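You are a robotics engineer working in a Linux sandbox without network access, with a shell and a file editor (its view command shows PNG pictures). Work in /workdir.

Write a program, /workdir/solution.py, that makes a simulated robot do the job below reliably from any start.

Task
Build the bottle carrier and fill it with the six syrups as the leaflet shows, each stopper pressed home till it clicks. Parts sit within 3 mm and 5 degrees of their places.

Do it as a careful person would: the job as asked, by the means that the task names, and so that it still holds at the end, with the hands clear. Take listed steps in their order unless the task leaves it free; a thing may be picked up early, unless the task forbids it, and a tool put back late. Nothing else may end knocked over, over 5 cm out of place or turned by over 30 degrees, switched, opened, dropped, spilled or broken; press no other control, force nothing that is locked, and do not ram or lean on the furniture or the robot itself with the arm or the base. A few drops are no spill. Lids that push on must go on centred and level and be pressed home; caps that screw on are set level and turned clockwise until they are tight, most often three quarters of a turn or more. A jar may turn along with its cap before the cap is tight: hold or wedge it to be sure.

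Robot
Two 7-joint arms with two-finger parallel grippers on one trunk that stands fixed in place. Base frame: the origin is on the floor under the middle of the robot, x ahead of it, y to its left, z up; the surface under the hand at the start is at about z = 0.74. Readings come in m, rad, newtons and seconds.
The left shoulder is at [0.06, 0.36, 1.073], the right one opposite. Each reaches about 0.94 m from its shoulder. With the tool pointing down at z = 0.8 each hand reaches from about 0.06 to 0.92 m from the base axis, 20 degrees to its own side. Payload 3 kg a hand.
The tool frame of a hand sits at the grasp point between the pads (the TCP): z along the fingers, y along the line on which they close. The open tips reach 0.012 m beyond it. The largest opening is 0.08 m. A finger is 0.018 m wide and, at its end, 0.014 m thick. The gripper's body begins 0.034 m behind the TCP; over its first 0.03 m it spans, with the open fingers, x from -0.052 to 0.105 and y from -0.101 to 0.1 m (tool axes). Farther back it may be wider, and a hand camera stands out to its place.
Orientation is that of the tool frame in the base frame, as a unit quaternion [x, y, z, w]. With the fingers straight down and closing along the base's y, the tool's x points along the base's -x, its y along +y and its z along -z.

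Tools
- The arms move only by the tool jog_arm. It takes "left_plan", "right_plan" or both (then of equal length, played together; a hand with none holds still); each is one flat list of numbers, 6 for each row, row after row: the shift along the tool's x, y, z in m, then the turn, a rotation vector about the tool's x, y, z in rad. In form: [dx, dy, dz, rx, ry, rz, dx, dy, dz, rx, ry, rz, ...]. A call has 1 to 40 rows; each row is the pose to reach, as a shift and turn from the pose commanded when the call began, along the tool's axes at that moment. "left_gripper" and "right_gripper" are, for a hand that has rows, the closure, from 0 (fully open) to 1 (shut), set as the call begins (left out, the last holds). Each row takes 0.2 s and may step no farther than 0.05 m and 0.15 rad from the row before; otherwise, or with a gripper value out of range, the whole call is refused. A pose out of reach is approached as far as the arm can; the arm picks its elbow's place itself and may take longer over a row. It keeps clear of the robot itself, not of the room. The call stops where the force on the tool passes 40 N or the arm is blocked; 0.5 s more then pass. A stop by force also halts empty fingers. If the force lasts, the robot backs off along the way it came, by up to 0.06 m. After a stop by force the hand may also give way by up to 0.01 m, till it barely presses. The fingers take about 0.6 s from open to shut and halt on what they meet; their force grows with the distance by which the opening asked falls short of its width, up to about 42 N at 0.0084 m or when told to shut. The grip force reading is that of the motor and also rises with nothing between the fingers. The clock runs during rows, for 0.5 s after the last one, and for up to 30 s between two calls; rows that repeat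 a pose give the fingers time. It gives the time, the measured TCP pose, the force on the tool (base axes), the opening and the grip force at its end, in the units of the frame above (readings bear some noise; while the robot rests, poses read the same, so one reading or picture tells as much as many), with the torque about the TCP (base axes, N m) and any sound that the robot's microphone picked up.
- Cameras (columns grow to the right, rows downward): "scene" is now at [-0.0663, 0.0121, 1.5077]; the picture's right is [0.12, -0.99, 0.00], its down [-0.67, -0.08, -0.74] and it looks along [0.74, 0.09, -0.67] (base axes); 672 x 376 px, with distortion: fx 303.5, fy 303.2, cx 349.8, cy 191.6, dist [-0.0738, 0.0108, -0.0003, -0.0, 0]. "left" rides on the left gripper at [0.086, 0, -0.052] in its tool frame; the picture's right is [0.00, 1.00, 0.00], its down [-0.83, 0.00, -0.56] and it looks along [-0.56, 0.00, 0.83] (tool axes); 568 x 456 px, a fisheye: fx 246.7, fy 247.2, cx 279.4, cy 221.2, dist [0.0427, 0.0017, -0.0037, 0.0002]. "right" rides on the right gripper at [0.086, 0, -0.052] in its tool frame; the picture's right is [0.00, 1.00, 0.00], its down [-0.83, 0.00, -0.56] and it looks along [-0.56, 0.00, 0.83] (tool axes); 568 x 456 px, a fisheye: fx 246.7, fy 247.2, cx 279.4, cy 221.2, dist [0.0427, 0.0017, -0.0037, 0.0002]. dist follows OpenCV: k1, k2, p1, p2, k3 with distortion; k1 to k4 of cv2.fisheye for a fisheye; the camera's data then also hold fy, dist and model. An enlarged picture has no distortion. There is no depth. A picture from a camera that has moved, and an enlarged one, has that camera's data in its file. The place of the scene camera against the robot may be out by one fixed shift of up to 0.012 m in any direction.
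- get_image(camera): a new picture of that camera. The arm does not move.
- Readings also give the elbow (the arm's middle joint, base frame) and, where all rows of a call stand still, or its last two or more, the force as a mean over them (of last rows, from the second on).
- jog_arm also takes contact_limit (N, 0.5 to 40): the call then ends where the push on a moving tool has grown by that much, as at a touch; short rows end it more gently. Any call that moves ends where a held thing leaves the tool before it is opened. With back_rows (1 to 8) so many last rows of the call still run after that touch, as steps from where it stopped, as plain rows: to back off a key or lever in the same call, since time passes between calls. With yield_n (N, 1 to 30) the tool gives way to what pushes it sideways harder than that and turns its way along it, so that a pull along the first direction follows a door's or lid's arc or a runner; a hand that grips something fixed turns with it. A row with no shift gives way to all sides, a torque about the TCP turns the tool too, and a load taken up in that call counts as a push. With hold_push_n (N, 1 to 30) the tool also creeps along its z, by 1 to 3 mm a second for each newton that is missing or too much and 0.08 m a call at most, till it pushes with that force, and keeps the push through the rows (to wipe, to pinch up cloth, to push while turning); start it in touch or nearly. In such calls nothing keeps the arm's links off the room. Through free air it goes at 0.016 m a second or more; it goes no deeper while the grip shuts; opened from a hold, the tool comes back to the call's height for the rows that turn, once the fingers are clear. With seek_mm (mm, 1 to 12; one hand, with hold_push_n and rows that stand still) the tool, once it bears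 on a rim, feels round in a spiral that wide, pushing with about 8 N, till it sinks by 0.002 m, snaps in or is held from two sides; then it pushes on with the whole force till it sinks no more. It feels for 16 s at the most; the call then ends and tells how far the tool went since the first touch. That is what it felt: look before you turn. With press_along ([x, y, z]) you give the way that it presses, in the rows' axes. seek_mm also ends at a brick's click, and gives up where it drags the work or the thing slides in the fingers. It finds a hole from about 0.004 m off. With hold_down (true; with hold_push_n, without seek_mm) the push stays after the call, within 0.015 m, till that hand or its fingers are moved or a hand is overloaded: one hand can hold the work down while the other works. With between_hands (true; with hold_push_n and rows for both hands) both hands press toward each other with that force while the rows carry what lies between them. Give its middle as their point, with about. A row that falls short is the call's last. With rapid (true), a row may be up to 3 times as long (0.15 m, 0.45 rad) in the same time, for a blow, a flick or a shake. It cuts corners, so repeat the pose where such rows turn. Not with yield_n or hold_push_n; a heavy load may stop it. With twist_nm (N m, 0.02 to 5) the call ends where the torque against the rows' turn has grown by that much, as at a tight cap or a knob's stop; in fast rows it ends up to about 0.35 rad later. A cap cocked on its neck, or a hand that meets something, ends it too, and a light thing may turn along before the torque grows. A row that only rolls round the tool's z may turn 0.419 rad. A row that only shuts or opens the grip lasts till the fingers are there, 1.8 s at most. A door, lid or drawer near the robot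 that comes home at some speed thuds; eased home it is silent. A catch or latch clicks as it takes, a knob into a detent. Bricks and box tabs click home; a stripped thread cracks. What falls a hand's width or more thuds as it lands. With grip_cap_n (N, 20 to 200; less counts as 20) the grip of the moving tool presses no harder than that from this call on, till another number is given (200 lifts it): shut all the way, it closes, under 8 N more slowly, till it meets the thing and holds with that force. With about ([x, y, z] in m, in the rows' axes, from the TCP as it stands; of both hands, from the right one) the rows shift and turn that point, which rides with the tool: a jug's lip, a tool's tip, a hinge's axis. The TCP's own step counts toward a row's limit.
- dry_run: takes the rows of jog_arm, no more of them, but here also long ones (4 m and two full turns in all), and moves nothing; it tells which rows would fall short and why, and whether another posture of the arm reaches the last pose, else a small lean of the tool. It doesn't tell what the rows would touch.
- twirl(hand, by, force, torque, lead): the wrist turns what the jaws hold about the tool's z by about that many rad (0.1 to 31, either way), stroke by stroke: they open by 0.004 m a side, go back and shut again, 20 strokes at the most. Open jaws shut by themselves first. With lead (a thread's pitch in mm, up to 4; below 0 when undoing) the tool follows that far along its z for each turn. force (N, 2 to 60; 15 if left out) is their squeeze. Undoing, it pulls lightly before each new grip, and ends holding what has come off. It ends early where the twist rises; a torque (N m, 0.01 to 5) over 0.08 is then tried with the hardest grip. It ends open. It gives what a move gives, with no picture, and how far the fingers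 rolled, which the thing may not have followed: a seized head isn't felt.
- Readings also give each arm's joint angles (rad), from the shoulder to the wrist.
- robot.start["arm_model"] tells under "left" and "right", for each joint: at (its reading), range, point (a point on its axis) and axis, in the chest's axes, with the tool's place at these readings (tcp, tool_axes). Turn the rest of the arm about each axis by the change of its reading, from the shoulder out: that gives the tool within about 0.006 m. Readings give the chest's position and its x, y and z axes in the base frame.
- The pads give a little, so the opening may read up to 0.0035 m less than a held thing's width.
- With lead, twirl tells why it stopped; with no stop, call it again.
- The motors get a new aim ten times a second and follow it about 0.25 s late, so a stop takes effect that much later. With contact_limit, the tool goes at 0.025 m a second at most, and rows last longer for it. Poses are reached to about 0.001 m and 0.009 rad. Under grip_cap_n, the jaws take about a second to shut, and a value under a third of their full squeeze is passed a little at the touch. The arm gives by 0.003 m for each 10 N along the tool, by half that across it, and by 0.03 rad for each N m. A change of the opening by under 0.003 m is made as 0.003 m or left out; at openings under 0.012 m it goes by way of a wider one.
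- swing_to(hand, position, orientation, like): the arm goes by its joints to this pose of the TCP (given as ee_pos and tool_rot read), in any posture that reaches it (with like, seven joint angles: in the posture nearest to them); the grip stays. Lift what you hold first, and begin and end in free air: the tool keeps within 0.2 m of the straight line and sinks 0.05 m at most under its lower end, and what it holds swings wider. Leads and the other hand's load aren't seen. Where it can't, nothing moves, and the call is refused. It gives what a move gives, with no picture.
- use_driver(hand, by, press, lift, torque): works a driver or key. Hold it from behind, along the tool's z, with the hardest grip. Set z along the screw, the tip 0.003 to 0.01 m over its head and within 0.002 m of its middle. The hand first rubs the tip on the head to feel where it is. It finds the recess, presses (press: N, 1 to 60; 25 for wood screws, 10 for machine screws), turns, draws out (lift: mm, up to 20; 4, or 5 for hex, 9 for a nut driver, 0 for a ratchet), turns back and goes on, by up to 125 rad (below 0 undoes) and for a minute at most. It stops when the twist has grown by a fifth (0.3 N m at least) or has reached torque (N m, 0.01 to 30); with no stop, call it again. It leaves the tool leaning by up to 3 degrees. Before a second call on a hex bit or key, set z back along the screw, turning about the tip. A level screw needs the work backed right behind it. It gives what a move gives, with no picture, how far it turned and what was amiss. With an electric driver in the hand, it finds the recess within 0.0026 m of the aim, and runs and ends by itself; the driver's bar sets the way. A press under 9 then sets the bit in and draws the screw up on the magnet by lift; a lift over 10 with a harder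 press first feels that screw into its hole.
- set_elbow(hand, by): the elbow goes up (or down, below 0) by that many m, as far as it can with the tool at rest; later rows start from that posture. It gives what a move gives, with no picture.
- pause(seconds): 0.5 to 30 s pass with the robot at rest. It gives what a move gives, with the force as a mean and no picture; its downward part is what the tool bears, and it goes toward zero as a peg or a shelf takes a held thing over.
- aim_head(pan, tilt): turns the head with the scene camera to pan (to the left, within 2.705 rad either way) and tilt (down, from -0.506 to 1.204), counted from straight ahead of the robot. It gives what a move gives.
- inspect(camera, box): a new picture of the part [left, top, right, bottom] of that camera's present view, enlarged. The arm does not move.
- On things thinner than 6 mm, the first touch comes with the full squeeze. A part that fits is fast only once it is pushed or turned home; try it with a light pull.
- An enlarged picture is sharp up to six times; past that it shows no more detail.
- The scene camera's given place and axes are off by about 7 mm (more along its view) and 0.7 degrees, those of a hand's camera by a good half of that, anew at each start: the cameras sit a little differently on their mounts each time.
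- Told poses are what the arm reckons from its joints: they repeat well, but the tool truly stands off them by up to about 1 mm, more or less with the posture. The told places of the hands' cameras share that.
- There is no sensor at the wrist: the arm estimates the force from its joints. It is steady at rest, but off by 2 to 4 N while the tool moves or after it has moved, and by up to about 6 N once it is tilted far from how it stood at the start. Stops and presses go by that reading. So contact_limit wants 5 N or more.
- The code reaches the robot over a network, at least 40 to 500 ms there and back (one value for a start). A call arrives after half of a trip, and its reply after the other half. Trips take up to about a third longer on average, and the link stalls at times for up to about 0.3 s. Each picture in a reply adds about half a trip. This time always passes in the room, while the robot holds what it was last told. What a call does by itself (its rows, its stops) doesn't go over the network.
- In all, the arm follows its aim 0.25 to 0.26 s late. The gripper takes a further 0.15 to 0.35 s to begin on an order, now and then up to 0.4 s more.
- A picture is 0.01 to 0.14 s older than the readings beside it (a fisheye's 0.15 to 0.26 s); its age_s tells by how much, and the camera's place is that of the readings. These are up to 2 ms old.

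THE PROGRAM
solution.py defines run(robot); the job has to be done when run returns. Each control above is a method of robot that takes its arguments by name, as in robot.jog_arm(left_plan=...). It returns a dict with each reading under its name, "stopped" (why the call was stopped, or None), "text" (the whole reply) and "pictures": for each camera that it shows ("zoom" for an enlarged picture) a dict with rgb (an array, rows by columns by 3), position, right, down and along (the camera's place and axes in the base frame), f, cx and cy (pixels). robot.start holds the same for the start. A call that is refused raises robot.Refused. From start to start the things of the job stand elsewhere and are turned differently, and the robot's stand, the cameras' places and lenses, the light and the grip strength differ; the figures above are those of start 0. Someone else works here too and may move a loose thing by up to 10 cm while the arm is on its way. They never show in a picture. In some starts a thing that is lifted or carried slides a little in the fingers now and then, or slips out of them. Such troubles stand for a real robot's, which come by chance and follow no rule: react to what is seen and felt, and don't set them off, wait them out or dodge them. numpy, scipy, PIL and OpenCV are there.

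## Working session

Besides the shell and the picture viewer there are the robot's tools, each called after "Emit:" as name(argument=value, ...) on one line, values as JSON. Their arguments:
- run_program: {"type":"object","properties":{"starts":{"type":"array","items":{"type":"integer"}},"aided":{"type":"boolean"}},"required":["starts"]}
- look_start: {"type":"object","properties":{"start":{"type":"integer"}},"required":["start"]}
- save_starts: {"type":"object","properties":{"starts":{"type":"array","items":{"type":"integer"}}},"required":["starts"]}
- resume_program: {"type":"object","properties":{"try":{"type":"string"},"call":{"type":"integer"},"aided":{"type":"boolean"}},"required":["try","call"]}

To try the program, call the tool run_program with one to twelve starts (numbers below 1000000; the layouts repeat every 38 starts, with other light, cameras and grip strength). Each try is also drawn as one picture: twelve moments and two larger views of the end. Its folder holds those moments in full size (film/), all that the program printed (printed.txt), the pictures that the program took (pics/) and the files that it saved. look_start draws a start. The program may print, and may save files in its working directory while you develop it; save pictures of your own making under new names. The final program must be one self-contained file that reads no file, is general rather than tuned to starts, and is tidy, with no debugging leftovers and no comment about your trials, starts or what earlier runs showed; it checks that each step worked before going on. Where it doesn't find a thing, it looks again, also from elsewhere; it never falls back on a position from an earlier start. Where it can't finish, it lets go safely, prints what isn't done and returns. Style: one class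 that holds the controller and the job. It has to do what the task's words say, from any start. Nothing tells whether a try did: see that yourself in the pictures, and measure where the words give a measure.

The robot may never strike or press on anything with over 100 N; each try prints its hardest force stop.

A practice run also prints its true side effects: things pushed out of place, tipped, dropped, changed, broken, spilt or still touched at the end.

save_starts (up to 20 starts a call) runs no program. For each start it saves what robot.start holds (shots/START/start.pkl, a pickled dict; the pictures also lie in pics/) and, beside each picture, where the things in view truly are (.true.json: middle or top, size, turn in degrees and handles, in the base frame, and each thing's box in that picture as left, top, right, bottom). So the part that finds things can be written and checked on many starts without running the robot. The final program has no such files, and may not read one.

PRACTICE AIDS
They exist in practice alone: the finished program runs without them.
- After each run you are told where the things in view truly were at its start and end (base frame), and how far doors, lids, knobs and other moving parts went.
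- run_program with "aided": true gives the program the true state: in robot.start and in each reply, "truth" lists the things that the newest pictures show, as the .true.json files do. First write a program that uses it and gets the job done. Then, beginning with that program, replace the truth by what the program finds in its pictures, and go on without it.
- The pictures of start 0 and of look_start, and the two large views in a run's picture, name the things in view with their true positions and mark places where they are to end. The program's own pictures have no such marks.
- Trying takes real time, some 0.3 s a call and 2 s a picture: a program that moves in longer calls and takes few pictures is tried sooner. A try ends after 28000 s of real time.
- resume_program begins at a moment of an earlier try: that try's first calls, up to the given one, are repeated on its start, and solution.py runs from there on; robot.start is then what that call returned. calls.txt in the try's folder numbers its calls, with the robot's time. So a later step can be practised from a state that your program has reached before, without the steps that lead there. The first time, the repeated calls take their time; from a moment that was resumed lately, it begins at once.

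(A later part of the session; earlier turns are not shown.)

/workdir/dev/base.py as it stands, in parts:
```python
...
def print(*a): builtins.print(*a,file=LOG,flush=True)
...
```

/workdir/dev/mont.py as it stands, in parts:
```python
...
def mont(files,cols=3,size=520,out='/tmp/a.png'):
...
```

```bash
cd /workdir && ls && ls src dev runs && wc src/*
```

```text
dev
pics
runs
shots
solution.py
src
start0
dev:
base.py
cal1.pkl
cal1.py
cal2.pkl
cal2.py
e1.py
fit0.py
grid.py
meas.py
mont.py

runs:
002_start0
003_start0
003_start1
003_start2
003_start6
004_start1
005_start1
006_start1
006_start16
007_start1
008_start1

src:
a_geometry.py
b_shapes.py
c_vision.py
  163   761  5685 src/a_geometry.py
  174  1276  9058 src/b_shapes.py
  134   964  7633 src/c_vision.py
  471  3001 22376 total
```

```bash
cd /workdir && cat src/a_geometry.py src/b_shapes.py src/c_vision.py
```

```text
"""Builds the bottle carrier as its leaflet shows and fills it with the six syrups.

Every part is found by matching its known outline to pictures of the hand cameras, which are
first calibrated on the fingers. Poses are 4 x 4 matrices in the base frame. The frame of a part
has its origin at the end that goes in first, and its z points back along the way in.
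"""
from types import SimpleNamespace as Record

import cv2
import numpy as np
from scipy.spatial.transform import Rotation

MM = 0.001
PI = np.pi
TABLE = 0.74
X, Y, Z = np.eye(3)
HANDS = ("left", "right")
SIDE = {"left": 1, "right": -1}
inv, norm = np.linalg.inv, np.linalg.norm


# ---------------------------------------------------------------------------------- geometry

def pose(place=(0, 0, 0), rotvec=(0, 0, 0)):
    matrix = np.eye(4)
    matrix[:3, :3] = cv2.Rodrigues(np.array(rotvec, float))[0]
    matrix[:3, 3] = place
    return matrix


def shift(x=0.0, y=0.0, z=0.0):
    return pose((x, y, z))


def turn(axis, angle):
    return pose(rotvec=np.multiply(axis, angle))


def axes(place, z, x):
    """The pose at place whose z axis is z and whose x axis lies as near to x as it can."""
    z = unit(np.asarray(z, float))
    y = unit(np.cross(z, x))
    matrix = pose(place)
    matrix[:3, :3] = np.column_stack([np.cross(y, z), y, z])
    return matrix


def unit(vectors):
    return vectors / np.maximum(norm(vectors, axis=-1, keepdims=True), 1e-12)


def apply(matrix, points):
    return np.asarray(points) @ matrix[:3, :3].T + matrix[:3, 3]


def rotvec_of(matrix):
    return Rotation.from_matrix(matrix[:3, :3]).as_rotvec()


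def heading_of(matrix):
    return np.arctan2(matrix[1, 0], matrix[0, 0])


def raised(matrix, height):
    """The same pose, lifted to at least that height."""
    return shift(z=max(0.0, height - matrix[2, 3])) @ matrix


def tool_pose(coords):
    """Tool pose from place, lean (a level rotation vector) and twist about the upright."""
    return pose(coords[:3], (*coords[3:5], 0)) @ turn(Z, coords[5]) @ turn(Y, PI)


def tool_coords(hand, tool):
    """Inverse of tool_pose. The twist is unwrapped so as to lie in the range of the wrist."""
    lean = unit(np.cross(-Z, tool[:3, 2])) * np.arccos(np.clip(-tool[2, 2], -1, 1))
    twist = heading_of(pose(rotvec=-lean) @ tool @ turn(Y, PI))
    middle = middle_twist(hand, tool)
    return np.r_[tool[:3, 3], lean[:2], middle + (twist - middle + PI) % (2 * PI) - PI]


def wrist_offset(hand, tool):
    return apply(tool, (0, 0, -0.207)) - (0.06, 0.36 * SIDE[hand], 1.073)


def middle_twist(hand, tool):
    offset = wrist_offset(hand, tool)
    return np.arctan2(offset[1], offset[0]) - SIDE[hand] * PI / 4


def stretch(hand, tool):
    """Distance from shoulder to wrist at this pose; the straight arm measures 0.719 m."""
    offset = wrist_offset(hand, tool)
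    along = offset @ tool[:3, 2]
    return np.hypot(np.sqrt(offset @ offset - along ** 2) - 0.088, along)


# ------------------------------------------------------------------------------------ solids
# A set of solids is a pair of arrays: the inverse of each one's pose, and its three half sizes
# with a flag that makes a cylinder about z of the box.

def block(xs, ys, zs):
    low, high = np.sort([xs, ys, zs], axis=1).T * MM
    return pose(-(low + high) / 2)[None], np.r_[(high - low) / 2, 0][None]


def cylinder(radius, zs):
    frames, sizes = block((-radius, radius), (-radius, radius), zs)
    return frames, sizes + (0, 0, 0, 1)


def union(*solids):
    return tuple(np.concatenate(arrays) for arrays in zip(*solids))


def placed(solids, matrix):
    return solids[0] @ inv(matrix), solids[1]


def local_points(solids, points):
    return points @ solids[0][:, :3, :3].transpose(0, 2, 1) + solids[0][:, None, :3, 3]


def distance_to(solids, points):
    """Signed distance of each point from the nearest solid."""
    local, sizes = local_points(solids, points), solids[1][:, None]
    outside = np.abs(local) - sizes[..., :3]
    radial = norm(local[..., :2], axis=2) - sizes[..., 0]
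    is_round = sizes[..., 3] > 0
    outside[..., 0] = np.where(is_round, radial, outside[..., 0])
    outside[..., 1] = np.where(is_round, -1.0, outside[..., 1])
    return (norm(np.maximum(outside, 0), axis=2) + np.minimum(outside.max(2), 0)).min(0)


def hidden_by(solids, points, eye):
    """Which points have a solid between them and the eye."""
    start = local_points(solids, points)
    ray = local_points(solids, eye[None]) - start
    ray[np.abs(ray) < 1e-9] = 1e-9
    half = solids[1][:, None, :3] - 0.4 * MM
    near, far = (-np.sign(ray) * half - start) / ray, (np.sign(ray) * half - start) / ray
    square = (ray[..., :2] ** 2).sum(2)
    closest = -(start[..., :2] * ray[..., :2]).sum(2) / square
    inside = closest ** 2 - ((start[..., :2] ** 2).sum(2) - half[..., 0] ** 2) / square
    chord = np.sign(inside) * np.sqrt(np.abs(inside))
    is_round = solids[1][:, None, 3] > 0
    near = np.maximum(near[..., 2], np.where(is_round, closest - chord, near[..., :2].max(2)))
    far = np.minimum(far[..., 2], np.where(is_round, closest + chord, far[..., :2].min(2)))
    return ((far > np.maximum(near, 0)) & (near < 1)).any(0)


def surface_points(solids, spacing=15 * MM):
    points = []
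    for frame, size in zip(*solids):
        steps = [np.linspace(-1, 1, int(np.ceil(2 * half / spacing)) + 1) for half in size[:3]]
        grid = np.stack(np.meshgrid(*steps), -1).reshape(-1, 3)
        grid = grid[np.abs(grid).max(1) == 1]
        if size[3]:
            grid[:, :2] = unit(grid[:, :2]) * np.abs(grid[:, :2]).max(1, keepdims=True)
        points.append(apply(inv(frame), grid * size[:3]))
    return np.vstack(points)


# ------------------------------------------------------------------------------------ shapes
# Edges are arrays of samples, each with a point, a tangent and the normals of its two faces.
# Sizes are given in mm.

def line(start, end, first, second, spacing=4.0):
    start, end = np.array(start, float), np.array(end, float)
    count = max(1, round(norm(end - start) / spacing))
    points = start + np.outer((np.arange(count) + 0.5) / count, end - start)
    return np.array([[p * MM, unit(end - start), first, second] for p in points], float)


def circle(radius, z, first, second, count=32):
    """A round edge about the z axis; first and second are normals as (outward, along z)."""
    angles = (np.arange(count) + 0.5) * 2 * PI / count
    out = np.column_stack([np.cos(angles), np.sin(angles), 0 * angles])
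    return np.stack([(out * radius + Z * z) * MM, np.cross(Z, out),
                     out * first[0] + Z * first[1], out * second[0] + Z * second[1]], 1)


def moved(edges, matrix):
    result = edges @ matrix[:3, :3].T
    result[:, 0] += matrix[:3, 3]
    return result


def prism(section, ys, ends=True, spacing=4.0):
    """Edges of a section, given anticlockwise in x and z, that is drawn out along y."""
    corners = np.array([(x, 0, z) for x, z in section], float)
    following = np.roll(corners, -1, 0)
    normals = unit(np.cross(Y, following - corners))
    edges = []
    for i, (corner, after, normal) in enumerate(zip(corners, following, normals)):
        if normals[i - 1] @ (after - corner) < 0:
            edges.append(line(corner + Y * ys[0], corner + Y * ys[1], normals[i - 1], normal,
                              min(spacing, (ys[1] - ys[0]) / 3)))
        for y, face in zip(ys, (-Y, Y)) if ends else ():
            edges.append(line(corner + Y * y, after + Y * y, face, normal, spacing))
    return np.vstack(edges)


def rims(profile):
    """The convex round edges of a solid whose profile is a list of (radius, z)."""
    steps = unit(np.diff(profile, axis=0))
    normals = steps[:, ::-1] * (1, -1)
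    return np.vstack([circle(*profile[i], normals[i - 1], normals[i])
                      for i in range(1, len(steps)) if normals[i - 1] @ steps[i] < 0])


def limbs(profile, eye):
    """The edges at which the sides of a round solid turn away from the eye."""
    edges, eye = [np.empty((0, 4, 3))], eye / MM
    toward, distance = np.arctan2(eye[1], eye[0]), np.hypot(eye[0], eye[1])
    for (r0, z0), (r1, z1) in zip(profile, profile[1:]):
        if z1 - z0 < 2:
            continue
        cosine = (r0 + (r1 - r0) / (z1 - z0) * (eye[2] - z0)) / max(distance, 1e-9)
        for sign in (-1, 1) if abs(cosine) < 1 else ():
            angle = toward + sign * np.arccos(cosine)
            out = np.array([np.cos(angle), np.sin(angle), 0])
            start, end = out * r0 + Z * z0, out * r1 + Z * z1
            sight = unit(eye - start)
            edges.append(line(start, end, sight, -sight, np.clip((z1 - z0) / 12, 1.2, 5)))
    return np.vstack(edges)


def shape(solids, edges=None, profile=None, creases=True, **more):
    edges = rims(profile) if edges is None else edges
    low, high = np.sort(edges[:, 0], axis=0)[[0, -1]]
    corners = np.stack(np.meshgrid(*zip(low, high)), -1).reshape(-1, 3)
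    return Record(solids=solids, edges=edges, profile=profile, creases=creases, corners=corners,
                  middle=(low + high) / 2, **more)


def crate_shape():
    def wall(x0, x1, bevel):
        return [(x0, 0), (x1, 0), (x1, 60 - bevel), (x1 - bevel, 60), (x0 + bevel, 60), (x0, 60 - bevel)]

    def above(edges, height):
        return edges[edges[:, 0, 2] > height * MM]

    side = moved(prism(wall(61, 69, 1.2), (-116, 116), False), turn(Z, PI / 2))
    half = np.vstack([
        side[(side[:, 0, 2] > 0.05) | (side[:, 0, 1] > 0.065)],
        above(prism(wall(93.4, 97.4, 1.2), (-59, 59), False), 50),
        above(moved(prism(wall(25.4, 60, 1.2), (-109, -99), False, 2), turn(Z, PI / 2)), 50),
        above(moved(prism(wall(-60, -25.4, 1.2), (-109, -99), False, 2), turn(Z, PI / 2)), 50),
        line((110.2, -24, 60), (110.2, 24, 60), -X, Z, 3),
        line((118, -60, 60), (118, 60, 60), X, Z, 3), line((118, -67, 0), (118, 67, 0), X, -Z),
        line((118, 69, 2), (118, 69, 57), X, Y), line((118, -69, 2), (118, -69, 57), X, -Y)])
    solids = union(block((-118, 118), (61, 69), (0, 59)), block((93.4, 97.4), (-61, 61), (0, 59)),
                   block((110.2, 118), (-61, 61), (0, 60)), block((97, 111), (25.4, 61), (0, 59)),
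                   block((97, 111), (-25.4, -61), (0, 59)), block((0, 118), (-69, 69), (0, 8)))
    return shape(union(solids, placed(solids, turn(Z, PI))),
                 np.vstack([half, moved(half, turn(Z, PI))]), creases=False)


def divider_shape(half, top_slots, bottom_slots):
    bottom = [(x + dx, z) for x in bottom_slots for dx, z in
              ((-5.4, 0), (-3.4, 2), (-3.4, 36), (3.4, 36), (3.4, 2), (5.4, 0))]
    top = [(x + dx, z) for x in top_slots for dx, z in
           ((5.4, 72), (3.4, 70), (3.4, 36), (-3.4, 36), (-3.4, 70), (-5.4, 72))]
    section = [(-half, 0), *bottom, (half, 0), (half, 58), (half - 4, 68), (half - 14, 72), *top,
               (14 - half, 72), (4 - half, 68), (-half, 58)]
    solids = union(block((-half, half), (-3, 3), (0, 58)), block((10 - half, half - 10), (-3, 3), (0, 70.5)))
    return shape(solids, prism(section, (-3, 3)))


def post_shape():
    edges = [prism([(-6, 0), (6, 0), (6, 240), (-6, 240)], (-25, 25), spacing=5.0)]
    for radius, height, count in ((4.7, 30, 20), (8.7, 218, 32)):
        for sign in (-1, 1):
            hole = circle(radius, 6, (0, 1), (-1, 0), count)
            edges.append(moved(hole, shift(z=height * MM) @ turn(Y, sign * PI / 2)))
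    return shape(block((-6, 6), (-25, 25), (0, 240)), np.vstack(edges))


def bottle_shape():
    profile = [(0, 0), (24, 0), (27, 4), (27, 98), (23, 114), (13, 129), (13, 165), (0, 165)]
    edges = np.vstack([circle(13, 165, (0, 1), (1, 0), 48), circle(10.3, 165, (0, 1), (-1, 0), 32),
                       circle(27, 4, (1, 0), (0.8, -0.6))])
    return shape(union(cylinder(27, (0, 105)), cylinder(20, (105, 122)), cylinder(13, (122, 164))), edges, profile)


def tray_shape():
    outline = [(-170, 0), (170, 0), (170, 12), (-170, 12)]
    edges = np.vstack([prism(outline, (-125, 125), False, 8),
                       moved(prism([(x * 145 / 170, z) for x, z in outline], (-150, 150), False, 8), turn(Z, PI / 2))])
    rim = union(block((-170, 170), (141, 145), (0, 12)), block((166, 170), (-145, 145), (0, 12)))
    solids = union(rim, placed(rim, turn(Z, PI)), block((-170, 170), (-145, 145), (0, 4)))
    return shape(solids, edges[edges[:, 0, 2] > 0], creases=True)


def finger_shape(gap):
    """The edges of both fingers that their camera sees, in the tool frame."""
    corners = np.array([
        (7.93, -0.21, 9.76), (7.98, 9.75, 9.91), (8.74, 9.4, -5.9), (8.71, -0.21, -5.82), (-8.73, 0, -5.85),
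        (-8.81, 7.87, -6), (8.58, 8.22, -6.32), (9.91, 17.52, -22.47), (8.26, 14.4, 9.67), (8.13, 14.6, -6.19),
        (8.45, 15.74, -6.09), (9.96, 25.41, -22.76), (10.01, 25.39, -30.06), (-9.47, 8.46, -6.75),
        (-10.68, 16.17, -20.06)]) + Y * gap / 2 / MM
    pairs = ((0, 1), (1, 2), (2, 3), (4, 5), (1, 8), (8, 9), (10, 11), (11, 12), (6, 7), (13, 14))
    edges = np.vstack([line(0.88 * corners[a] + 0.12 * corners[b], 0.12 * corners[a] + 0.88 * corners[b], X, -X, 0.9)
                       for a, b in pairs])
    return shape(block((0, 0), (0, 0), (90, 90)), np.vstack([edges, edges * (1, -1, 1)]))


def finger_solids(gap):
    inner = gap / 2 / MM
    finger = union(block((-9, 9), (inner, inner + 14.6), (-6, 12)),
                   block((-10, 10), (inner + 8, inner + 21), (-15, -6)),
                   block((-10.5, 10.5), (inner + 11, inner + 26), (-35, -15)))
    return union(finger, placed(finger, turn(Z, PI)))


HAND_BODY = union(block((-21, 21), (-101, 101), (-105, -35)), block((-52, -21), (-22, 22), (-90, -45)))
HAND_REST = union(placed(block((-15, 15), (-17, 17), (-12, 14)), pose((0.088, 0, -0.055), Y * -0.6)),
                  block((20, 80), (-8, 8), (-105, -60)), cylinder(48, (-260, -105)))
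HAND_POINTS = surface_points(union(HAND_BODY, HAND_REST), 20 * MM)
CAMERA_MOUNT = axes((0.086, 0, -0.052), (-0.5622, 0, 0.8271), Y)

SHAPES = {
    "crate": crate_shape(),
    "tray": tray_shape(),
    "long divider": divider_shape(92.5, (32, -32), ()),
    "short divider": divider_shape(60.5, (), (0,)),
    "bottle": bottle_shape(),
    "stopper": shape(union(cylinder(9, (0, 14)), cylinder(13.4, (14.5, 28.5))), profile=[
        (0, 0), (7.5, 0), (9, 2), (9, 14), (12.7, 14), (14, 15.3), (14, 27.7), (12.7, 29), (0, 29)]),
    "post": post_shape(),
    "peg": shape(union(cylinder(3.6, (1, 20)), cylinder(8.4, (20.5, 47.5))), profile=[
        (0, 0), (2.5, 0), (4, 3), (4, 20), (7.5, 20), (9, 21.5), (9, 46.5), (7.5, 48), (0, 48)]),
    "rod": shape(cylinder(7.6, (0.5, 249.5)), profile=[(0, 0), (6, 0), (8, 2), (8, 248), (6, 250), (0, 250)]),
}


# ------------------------------------------------------------------------------------ vision

BINS = 8


def project(view, points):
    local = apply(inv(view.camera), points)
    return view.f * local[..., :2] / np.maximum(local[..., 2:], 1e-3) + view.centre


def sample(image, pixels):
    pixels = pixels.astype(np.float32)
    return cv2.remap(image, pixels[..., 0], pixels[..., 1], cv2.INTER_LINEAR, borderMode=cv2.BORDER_REPLICATE)


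def direction_bins(normals):
    return np.round(np.arctan2(normals[..., 1], normals[..., 0]) * BINS / PI).astype(int) % BINS


def edge_distances(image, least):
    """For each direction, how far every pixel is from an edge of that direction."""
    across, down = (cv2.Sobel(image, cv2.CV_32F, *order) for order in ((1, 0), (0, 1)))
    best = (across ** 2 + down ** 2).argmax(2)[..., None]
    across, down = (np.take_along_axis(slope, best, 2)[..., 0] for slope in (across, down))
    edges = cv2.Canny((8 * across).astype(np.int16), (8 * down).astype(np.int16),
                      32 * least, 56 * least, L2gradient=True) > 0
    angle = np.arctan2(down, across) * BINS / PI
    near = [edges & (np.abs((angle - i + BINS / 2) % BINS - BINS / 2) < 0.9) for i in range(BINS)]
    return np.array([cv2.distanceTransform((~mask).astype(np.uint8), cv2.DIST_L2, 3) for mask in near])


def make_view(picture, mount, hands):
    """A pinhole picture with its calibrated camera; hands are the solids that may block the sight."""
    told = axes(picture["position"], picture["along"], picture["right"])
    tool = told @ inv(CAMERA_MOUNT)
    image = cv2.GaussianBlur(picture["rgb"].astype(np.float32), (0, 0), 0.9)
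    grain = np.percentile(np.abs(image[2:] - image[:-2]).max(2), 35)
    least = max(2.2, 3.0 * grain)
    return Record(image=image, tool=tool, camera=tool @ mount, f=picture["f"], hands=hands, least=least,
                  centre=np.array([picture["cx"], picture["cy"]]), distances=edge_distances(image, least))


def visible_edges(model, where, view, others):
    """Points of the model's edges that the view shows, their pixels, and the edges' normals there."""
    eye = apply(inv(where), view.camera[:3, 3])
    edges = model.edges if model.profile is None else np.vstack([model.edges, limbs(model.profile, eye)])
    facing = (edges[:, 2:] * unit(eye - edges[:, :1])).sum(2)
    edges = moved(edges[(facing.max(1) > 0.02) & (model.creases | (facing.min(1) < 0.02))], where)
    pixels = project(view, edges[:, 0])
    along = project(view, edges[:, 0] + edges[:, 1] * MM) - pixels
    scale = view.f * MM / norm(edges[:, 0] - view.camera[:3, 3], axis=1)
    keep = (pixels > 4).all(1) & (pixels < np.array(view.image.shape[1::-1]) - 5).all(1)
    keep &= norm(along, axis=1) > 0.15 * scale
    keep &= ~hidden_by(union(placed(model.solids, where), view.hands, *others), edges[:, 0], view.camera[:3, 3])
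    return edges[keep, 0], pixels[keep], unit(along[keep])[:, ::-1] * (1, -1)


def pixel_slopes(view, points, pivot):
    """How the pixels of points move with a shift along, and a turn about, each axis of pivot."""
    arms = points - pivot[:3, 3]
    motions = [np.broadcast_to(axis, arms.shape) for axis in pivot[:3, :3].T]
    motions += [np.cross(axis, arms) for axis in pivot[:3, :3].T]
    return (project(view, points + 1e-5 * np.array(motions)) - project(view, points)).transpose(1, 2, 0) / 1e-5


def nearest_edges(view, pixels, normals, reach):
    """Offset along each normal of the best edge within reach pixels, and that edge's strength."""
    steps = np.arange(-reach - 1.5, reach + 1.6, 0.5)
    track = pixels[:, None] + steps[:, None] * normals[:, None]
    sideways = (normals[:, ::-1] * (1, -1))[:, None]
    colours = sum(sample(view.image, track + k * sideways) for k in (-1.5, 0, 1.5)) / 3
    slope = norm(colours[:, 4:] - colours[:, :-4], axis=2)
    before, at, after, steps = slope[:, :-2], slope[:, 1:-1], slope[:, 2:], steps[3:-3]
    peaks = np.where((at >= before) & (at > after), at, 0)
    best = np.arange(len(pixels)), (np.sqrt(peaks) * np.exp(-0.7 * (steps / reach) ** 2)).argmax(1)
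    bend = np.minimum(before[best] - 2 * at[best] + after[best], -1e-6)
    return steps[best[1]] + np.clip(0.25 * (before[best] - after[best]) / bend, -0.25, 0.25), peaks[best]


def coarse_step(sights, pivot, spread):
    """Annealed random search for the motion that lays the most model edges on picture edges."""
    slopes = [pixel_slopes(view, points, pivot) * spread for view, points, _, _ in sights]
    across = np.vstack([np.einsum("nij,ni->nj", slope, sight[3]) for slope, sight in zip(slopes, sights)])
    information = across.T @ across / len(across)
    random = np.random.default_rng(0)
    trials = random.normal(size=(1200, 6)) * random.uniform(0.3, 1.3, (1200, 1))
    trials[0] = 0
    for width in np.geomspace(max(2.5, 0.25 * np.sqrt(np.trace(information))), 1.5, 6):
        score = -0.004 * len(across) * (trials ** 2).sum(1)
        for (view, _, pixels, normals), slope in zip(sights, slopes):
            spots = (pixels + 0.5 + (trials @ slope.reshape(-1, 6).T).reshape(len(trials), -1, 2)).astype(int)
            spots = np.clip(spots, 0, np.array(view.image.shape[1::-1]) - 1)
            gaps = view.distances[direction_bins(normals), spots[..., 1], spots[..., 0]]
            score += (1 / (1 + (gaps / width) ** 2)).sum(1)
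        best = trials[np.argsort(-score)[:25]]
        scatter = np.linalg.cholesky(inv(information / width ** 2 + 1.5 * np.eye(6)))
        noise = random.normal(size=(500, 6)) @ scatter.T * random.uniform(0.1, 0.8, (500, 1))
        trials = np.vstack([best, np.repeat(best, 20, 0) + noise])
    return best[0] * spread


def fit(model, guess, views, spread, pivot=None, others=(), search=True):
    """Pose of the model that suits the views, and the share of its visible edges that was found.

    spread tells how far the guess may be out along and about the axes of pivot, which is by
    default a level frame at the middle of the model.
    """
    pivot = pose(apply(guess, model.middle)) if pivot is None else pivot
    spread, motion, where, share = np.array(spread, float), np.zeros(6), guess, 0.0
    for reach in ((None,) if search else ()) + (4, 3, 2, 2):
        sights = [(view, *visible_edges(model, where, view, others)) for view in views]
        sights = [sight for sight in sights if len(sight[1])]
        if sum(len(sight[1]) for sight in sights) < 12:
            return where, 0.0
        if reach is None:
            motion = coarse_step(sights, pivot, spread)
        else:
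            frame = pivot @ pose(motion[:3])
            slopes = np.vstack([np.einsum("nij,ni->nj", pixel_slopes(view, points, frame), normals)
                                for view, points, _, normals in sights]) * spread
            offsets, strengths = np.hstack([np.array(nearest_edges(view, pixels, normals, reach)) / [[1], [view.least]]
                                            for view, _, pixels, normals in sights])
            trust = np.clip((strengths - 1) / 3, 0, 1) * min(1.0, 60 / len(offsets)) / 0.5 ** 2
            step = np.zeros(6)
            for _ in range(4):
                weights = trust / (1 + ((offsets - slopes @ step) / (0.35 * reach)) ** 2) ** 2
                step = np.linalg.solve(slopes.T * weights @ slopes + np.eye(6),
                                       slopes.T * weights @ offsets - motion / spread)
            motion = motion + step * spread
            share = np.mean((np.abs(offsets - slopes @ step) < 1.2) & (strengths > 1.3))
        where = pivot @ pose(motion[:3], motion[3:]) @ inv(pivot) @ guess
    return where, share
```

```bash
cd /workdir && cat dev/base.py dev/mont.py dev/e1.py; cat shots/0/*.true.json 2>/dev/null | head -50; ls -R shots/0
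```

```text
import numpy as np, cv2, json, pickle, time, os
from scipy.spatial.transform import Rotation as Rot, Slerp

def unit(v):
    v=np.asarray(v,float); return v/np.linalg.norm(v)
def frame(z, x):
    z=unit(z); x=np.asarray(x,float); x=unit(x-z*(x@z)); return np.column_stack([x,np.cross(z,x),z])
def down(yaw=0.0, pitch=0.0):
    """yaw: heading the camera looks to; pitch: fingers swing forward"""
    R=np.array([[-1,0,0],[0,1,0],[0,0,-1.]])
    return Rot.from_euler('z',yaw).as_matrix()@Rot.from_euler('y',-pitch).as_matrix()@R
def project(pic, P):
    P=np.atleast_2d(np.asarray(P,float))-pic['position']
    c=P@np.column_stack([pic['right'],pic['down'],pic['along']])
    m=pic.get('model')
    if m=='fisheye':
        r=np.hypot(c[:,0],c[:,1])+1e-12; th=np.arctan2(r,c[:,2]); k=pic['dist']
        d=th*(1+k[0]*th**2+k[1]*th**4+k[2]*th**6+k[3]*th**8)
        x,y=c[:,0]/r*d,c[:,1]/r*d
    else:
        x,y=c[:,0]/c[:,2],c[:,1]/c[:,2]
        if m:
            k1,k2,p1,p2,k3=pic['dist']; r2=x*x+y*y; g=1+k1*r2+k2*r2**2+k3*r2**3
            x,y=x*g+2*p1*x*y+p2*(r2+2*x*x), y*g+p1*(r2+2*y*y)+2*p2*x*y
    return np.column_stack([pic['f']*x+pic['cx'],pic.get('fy',pic['f'])*y+pic['cy']])

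class Dev:
    def __init__(s,robot):
        s.r=robot; s.last=dict(robot.start); s.cmd={}
        for h in ('left','right'):
            s.cmd[h]=s.pose(h)
    def pose(s,h):
        return np.array(s.last[h+'_ee_pos']),Rot.from_quat(s.last[h+'_tool_rot']).as_matrix()
    def note(s,r):
        s.last.update(r); return r
    def rows(s,h,p,R,step=0.045,turn=0.14,hold=0):
        p0,R0=s.cmd[h]; d=R0.T@(np.asarray(p)-p0); w=Rot.from_matrix(R0.T@R).as_rotvec()
        n=max(1,int(np.ceil(max(np.linalg.norm(d)/step,np.linalg.norm(w)/turn))))
        return [list(np.r_[d,w]*min(1,(i+1)/n)) for i in range(n+hold)]
    def move(s,h,p,R=None,grip=None,step=0.045,hold=0,**kw):
        if R is None: R=s.cmd[h][1]
        rows=s.rows(h,p,R,step,hold=hold)
        a={h+'_plan':[float(v) for r in rows for v in r]}
        if grip is not None: a[h+'_gripper']=float(grip)
        r=s.note(s.r.jog_arm(**a,**kw))
        s.cmd[h]=(np.array(p,float),R)
        q,Q=s.pose(h)
        e=np.linalg.norm(q-p); er=np.linalg.norm(Rot.from_matrix(Q.T@R).as_rotvec())
        print('move',h,np.round(p,4),'err',np.round((q-p)*1000,1),round(er,4),'stop',r['stopped'],'F',r[h+'_force'],'gap',r[h+'_finger_gap'],'q',r[h+'_joint angles'],list(r.get('pictures',{})))
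        if r['stopped'] or e>0.004: s.cmd[h]=(q,Q)
        return r
    def swing(s,h,p,R,like=None):
        kw={} if like is None else {'like':list(like)}
        r=s.note(s.r.swing_to(hand=h,position=[float(v) for v in p],orientation=[float(v) for v in Rot.from_matrix(R).as_quat()],**kw))
        s.cmd[h]=s.pose(h)
        print('swing',h,np.round(p,4),r[h+'_ee_pos'],r[h+'_joint angles'],r['stopped'])
        return r
    def pic(s,c):
        return s.note(s.r.get_image(camera=c))['pictures'][c]
    def zoom(s,c,pic,P,half):
        u,v=project(pic,P)[0]; H,W=pic['rgb'].shape[:2]
        box=[int(max(0,u-half)),int(max(0,v-half)),int(min(W,u+half)),int(min(H,v+half))]
        return s.r.inspect(camera=c,box=box)['pictures']['zoom']
    def truth(s,name):
        return [t for t in s.last['truth'] if t['name']==name]

import builtins
LOG=open('log.txt','w')
def print(*a): builtins.print(*a,file=LOG,flush=True)
CAMP=np.array([0.086,0,-0.052])
def cam_pose(cam, yaw, pitch):
    R=down(yaw,pitch); return np.asarray(cam)-R@CAMP, R
def zoom_pts(d,c,pts,margin=8):
    pic=d.model(c); uv=project(pic,pts); lo=uv.min(0)-margin; hi=uv.max(0)+margin
    H,W=(376,672) if c=='scene' else (456,568)
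    box=[int(max(0,lo[0])),int(max(0,lo[1])),int(min(W,hi[0])),int(min(H,hi[1]))]
    return d.r.inspect(camera=c,box=box)['pictures']['zoom']
def _model(s,c):
    p0=s.r.start['pictures'][c]; t0=np.array(s.r.start[c+'_ee_pos']); R0=Rot.from_quat(s.r.start[c+'_tool_rot']).as_matrix()
    t,R=s.pose(c); M=R@R0.T
    m=dict(p0); m['position']=t+M@(p0['position']-t0)
    for k in ('right','down','along'): m[k]=M@p0[k]
    return m
Dev.model=_model
def boxpts(c,size,yaw):
    Rz=Rot.from_euler('z',yaw).as_matrix()
    return np.array([np.array(c)+Rz@(np.array([a,b,e])*size)/2 for a in(-1,1) for b in(-1,1) for e in(-1,1)])
import cv2,numpy as np,glob,sys
def mont(files,cols=3,size=520,out='/tmp/a.png'):
    ims=[]
    for x in files:
        im=cv2.imread(x) if isinstance(x,str) else x
        s=size/max(im.shape[:2]); im=cv2.resize(im,None,fx=s,fy=s,interpolation=cv2.INTER_AREA if s<1 else cv2.INTER_CUBIC)
        c=np.zeros((size,size,3),np.uint8); c[:im.shape[0],:im.shape[1]]=im[:size,:size]
        if isinstance(x,str): cv2.putText(c,x.split('/')[-1][:-4],(3,14),0,0.5,(0,255,255),1)
        ims.append(c)
    while len(ims)%cols: ims.append(np.zeros_like(ims[0]))
    cv2.imwrite(out,np.vstack([np.hstack(ims[i:i+cols]) for i in range(0,len(ims),cols)]))
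if __name__=='__main__':
    mont(sys.argv[3:],int(sys.argv[1]),int(sys.argv[2]))
def run(robot):
    d=Dev(robot); T=robot.start['truth']; t0=time.time()
    d.move('left',[0.5,0.4,1.1],down(0.0))
    h='right'; p=np.array([0.65,0.0,1.0]); R=down(0.3,0.2)
    def st(tag,p,R,**k):
        rows=d.rows(h,p,R,hold=k.pop('hold',0)); r=d.note(robot.jog_arm(right_plan=[float(v) for x in rows for v in x],**k)); d.cmd[h]=(p.copy(),R)
        q,Q=d.pose(h); print(tag,np.round((q-p)*1000,1),np.round(Rot.from_matrix(Q@R.T).as_rotvec()*1000,0),r['right_force'],r['right_joint angles'],r['clock'])
    st('go',p,R)
    st('hold',p,R,hold=5)
    for i in range(10): p=p+[0,0,-0.001]; st('z1',p,R)
    for i in range(5): p=p+[0,0,-0.01]; st('z10',p,R)
    for i in range(10): p=p+[0,0.0003,0]; st('y.3',p,R)
    for i in range(6): p=p-[0,0.0003,0]; st('y-.3',p,R)
    for i in range(10): R=Rot.from_rotvec([0.0015,0,0]).as_matrix()@R; st('rx',p,R)
    # hands face to face
    d.move('right',[0.55,-0.12,1.10],down(0))
    Rr=frame([0,1,0],[0,0,1]); Rl=frame([0,-np.cos(.35),-np.sin(.35)],[0,0,1])
    d.move('right',[0.58,0,1.05],Rr,grip=0.9)
    d.move('left',[0.58,0.1,1.12],Rl,grip=0.5)
    r=d.move('left',[0.58,0.0,1.082],Rl); print(r['text'])
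    d.pic('left'); d.pic('scene')
    r=robot.dry_run(right_plan=[0,0,-0.1,0,0,0, 0.6,0,-0.1,0,0,0]); print(r)
    d.move('right',[0.58,-0.1,1.05],Rr); d.move('right',[0.5,-0.3,1.1],down(0))
    d.move('left',[0.55,0.2,1.1],down(0))
    c=np.array([0.7111,0.0128,0]); a=np.radians(17.4); Rz=lambda a:Rot.from_euler('z',a).as_matrix()
    g=np.array([0,0.065,0.791]); h='left'
    d.move(h,c+Rz(a)@g+[0,0,0.08],down(a),grip=0.6); d.move(h,c+Rz(a)@g,down(a)); r=d.move(h,c+Rz(a)@g,down(a),grip=1,hold=5); print(r['text'])
    d.move(h,c+Rz(a)@g+[0,0,0.002],down(a))
    for b in np.linspace(a,np.pi/2,5)[1:]: d.move(h,np.array([0.71,0.0,0.002])+Rz(b)@g,down(b),step=0.01)
    d.move(h,np.array([0.62,0.0,0.002])+Rz(b)@g,down(b),step=0.01)
    r=d.move(h,np.array([0.62,0.0,0.02])+Rz(b)@g,down(b),hold=4); print(r['text']); print([t for t in d.note(robot.get_image(camera='scene'))['truth'] if 'crate' in t['name']])
    d.move(h,np.array([0.62,0.0,0.0])+Rz(b)@g,down(b),step=0.005)
    d.move(h,*d.cmd[h],grip=0.6,hold=4); d.move(h,d.cmd[h][0]+[0,0,0.1])
    print(time.time()-t0)
shots/0:
pics
start.pkl

shots/0/pics:
000_left.json
000_left.png
000_left.true.json
000_right.json
000_right.png
000_right.true.json
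000_scene.json
000_scene.png
000_scene.true.json
```

View /workdir/start0/pics/000_scene.png

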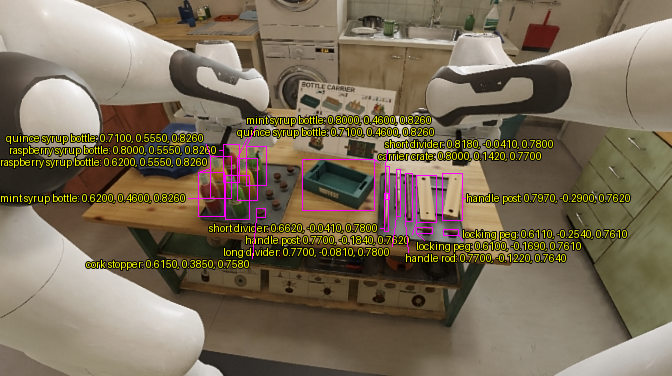

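```bash
cd /workdir && ls runs/002_start0/pics runs/007_start1/pics runs/007_start1 | head -80; python3 - <<'E'
import pickle
p=pickle.load(open('runs/007_start1/parts.pkl','rb'))
print(list(p))
import cv2,sys
sys.path.insert(0,'dev')
from mont import mont
mont([v['zoom']['rgb'][...,::-1].copy() for k,v in p.items()],6,320)
E
cat shots/0/pics/000_scene.true.json | head -c 2500
```

```text
runs/002_start0/pics:
000_left.json
000_left.png
000_right.json
000_right.png
000_scene.json
000_scene.png
001_zoom.json
001_zoom.png
002_zoom.json
002_zoom.png
003_zoom.json
003_zoom.png
004_zoom.json
004_zoom.png
005_zoom.json
005_zoom.png
006_zoom.json
006_zoom.png
007_zoom.json
007_zoom.png

runs/007_start1:
calls.txt
film
film.png
log.txt
parts.pkl
pics
printed.txt
solution.py

runs/007_start1/pics:
000_left.json
000_left.png
000_right.json
000_right.png
000_scene.json
000_scene.png
003_zoom.json
003_zoom.png
006_zoom.json
006_zoom.png
007_zoom.json
007_zoom.png
008_zoom.json
008_zoom.png
010_zoom.json
010_zoom.png
011_zoom.json
011_zoom.png
012_zoom.json
012_zoom.png
016_zoom.json
016_zoom.png
019_zoom.json
019_zoom.png
023_zoom.json
023_zoom.png
027_zoom.json
027_zoom.png
030_zoom.json
030_zoom.png
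031_zoom.json
031_zoom.png
036_zoom.json
036_zoom.png
038_zoom.json
038_zoom.png
042_zoom.json
042_zoom.png
043_zoom.json
043_zoom.png
045_zoom.json
045_zoom.png
['tray', 'peg_top', 'post_end', 'rod_end', 'peg_side', 'post_side', 'rod_side', 'post_far', 'long', 'short', 'crate_end', 'socket', 'groove', 'ltray', 'mouth', 'bottle', 'neck', 'stopper']
{"time_s": 0.0, "things": [{"name": "carrier crate", "centre": [0.8, 0.142, 0.77], "size": [0.236, 0.138, 0.06], "yaw": 68.0, "tilt": 0, "foot_top_z": [0.74, 0.8], "box": [302, 159, 374, 210]}, {"name": "handle post", "centre": [0.77, -0.184, 0.762], "size": [0.24, 0.05, 0.012], "yaw": 0.0, "tilt": 0, "foot_top_z": [0.756, 0.768], "box": [416, 175, 436, 222]}, {"name": "locking peg", "centre": [0.61, -0.169, 0.761], "size": [0.048, 0.018, 0.018], "yaw": -90.0, "tilt": 13, "foot_top_z": [0.75, 0.771], "box": [416, 227, 432, 233]}, {"name": "short divider", "centre": [0.662, -0.041, 0.78], "size": [0.121, 0.006, 0.072], "yaw": 0.0, "tilt": 0, "foot_top_z": [0.744, 0.816], "box": [384, 193, 388, 231]}, {"name": "handle post", "centre": [0.797, -0.29, 0.762], "size": [0.24, 0.05, 0.012], "yaw": 167.0, "tilt": 0, "foot_top_z": [0.756, 0.768], "box": [442, 173, 462, 220]}, {"name": "locking peg", "centre": [0.611, -0.254, 0.761], "size": [0.048, 0.018, 0.018], "yaw": -90.0, "tilt": 13, "foot_top_z": [0.75, 0.771], "box": [443, 229, 458, 235]}, {"name": "short divider", "centre": [0.818, -0.041, 0.78], "size": [0.121, 0.006, 0.072], "yaw": 0.0, "tilt": 0, "foot_top_z": [0.744, 0.816], "box": [385, 166, 389, 199]}, {"name": "long divider", "centre": [0.77, -0.081, 0.78], "size": [0.185, 0.006, 0.072], "yaw": 0.0, "tilt": 0, "foot_top_z": [0.744, 0.816], "box": [396, 169, 400, 216]}, {"name": "handle rod", "centre": [0.77, -0.122, 0.764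], "size": [0.25, 0.016, 0.016], "yaw": 0.0, "tilt": 5, "foot_top_z": [0.755, 0.773], "box": [405, 173, 412, 221]}, {"name": "raspberry syrup bottle", "centre": [0.62, 0.555, 0.826], "size": [0.054, 0.054, 0.165], "yaw": -90.0, "tilt": 0, "foot_top_z": [0.744, 0.909], "box": [198, 172, 224, 216]}, {"name": "raspberry syrup bottle", "centre": [0.8, 0.555, 0.826], "size": [0.054, 0.054, 0.165], "yaw": -90.0, "tilt": 0, "foot_top_z": [0.744, 0.909], "box": [223, 144, 239, 182]}, {"name": "quince syrup bottle", "centre": [0.71, 0.555, 0.826], "size": [0.054, 0.054, 0.165], "yaw": -90.0, "tilt": 0, "foot_top_z": [0.744, 0.909], "box": [210, 156, 231, 198]}, {"name": "quince syrup bottle", "centre": [0.71, 0.46, 0.826], "size": [0.054, 0.054, 0.165], "yaw": -90.0, "tilt": 0, "foot_top_z": [0.744, 0.909], "box": [237, 158, 257, 200]}, {"name": "mint syrup bottle", "centre": [0.8, 0.46, 0.826], "size": [0.054, 0.054, 0.165], "yaw": -90.0, "tilt": 0, "foot_top_z": [0.744, 0.909], "box": [246, 146, 266, 185]}, {"name": "mint syrup bottle", "ce
```

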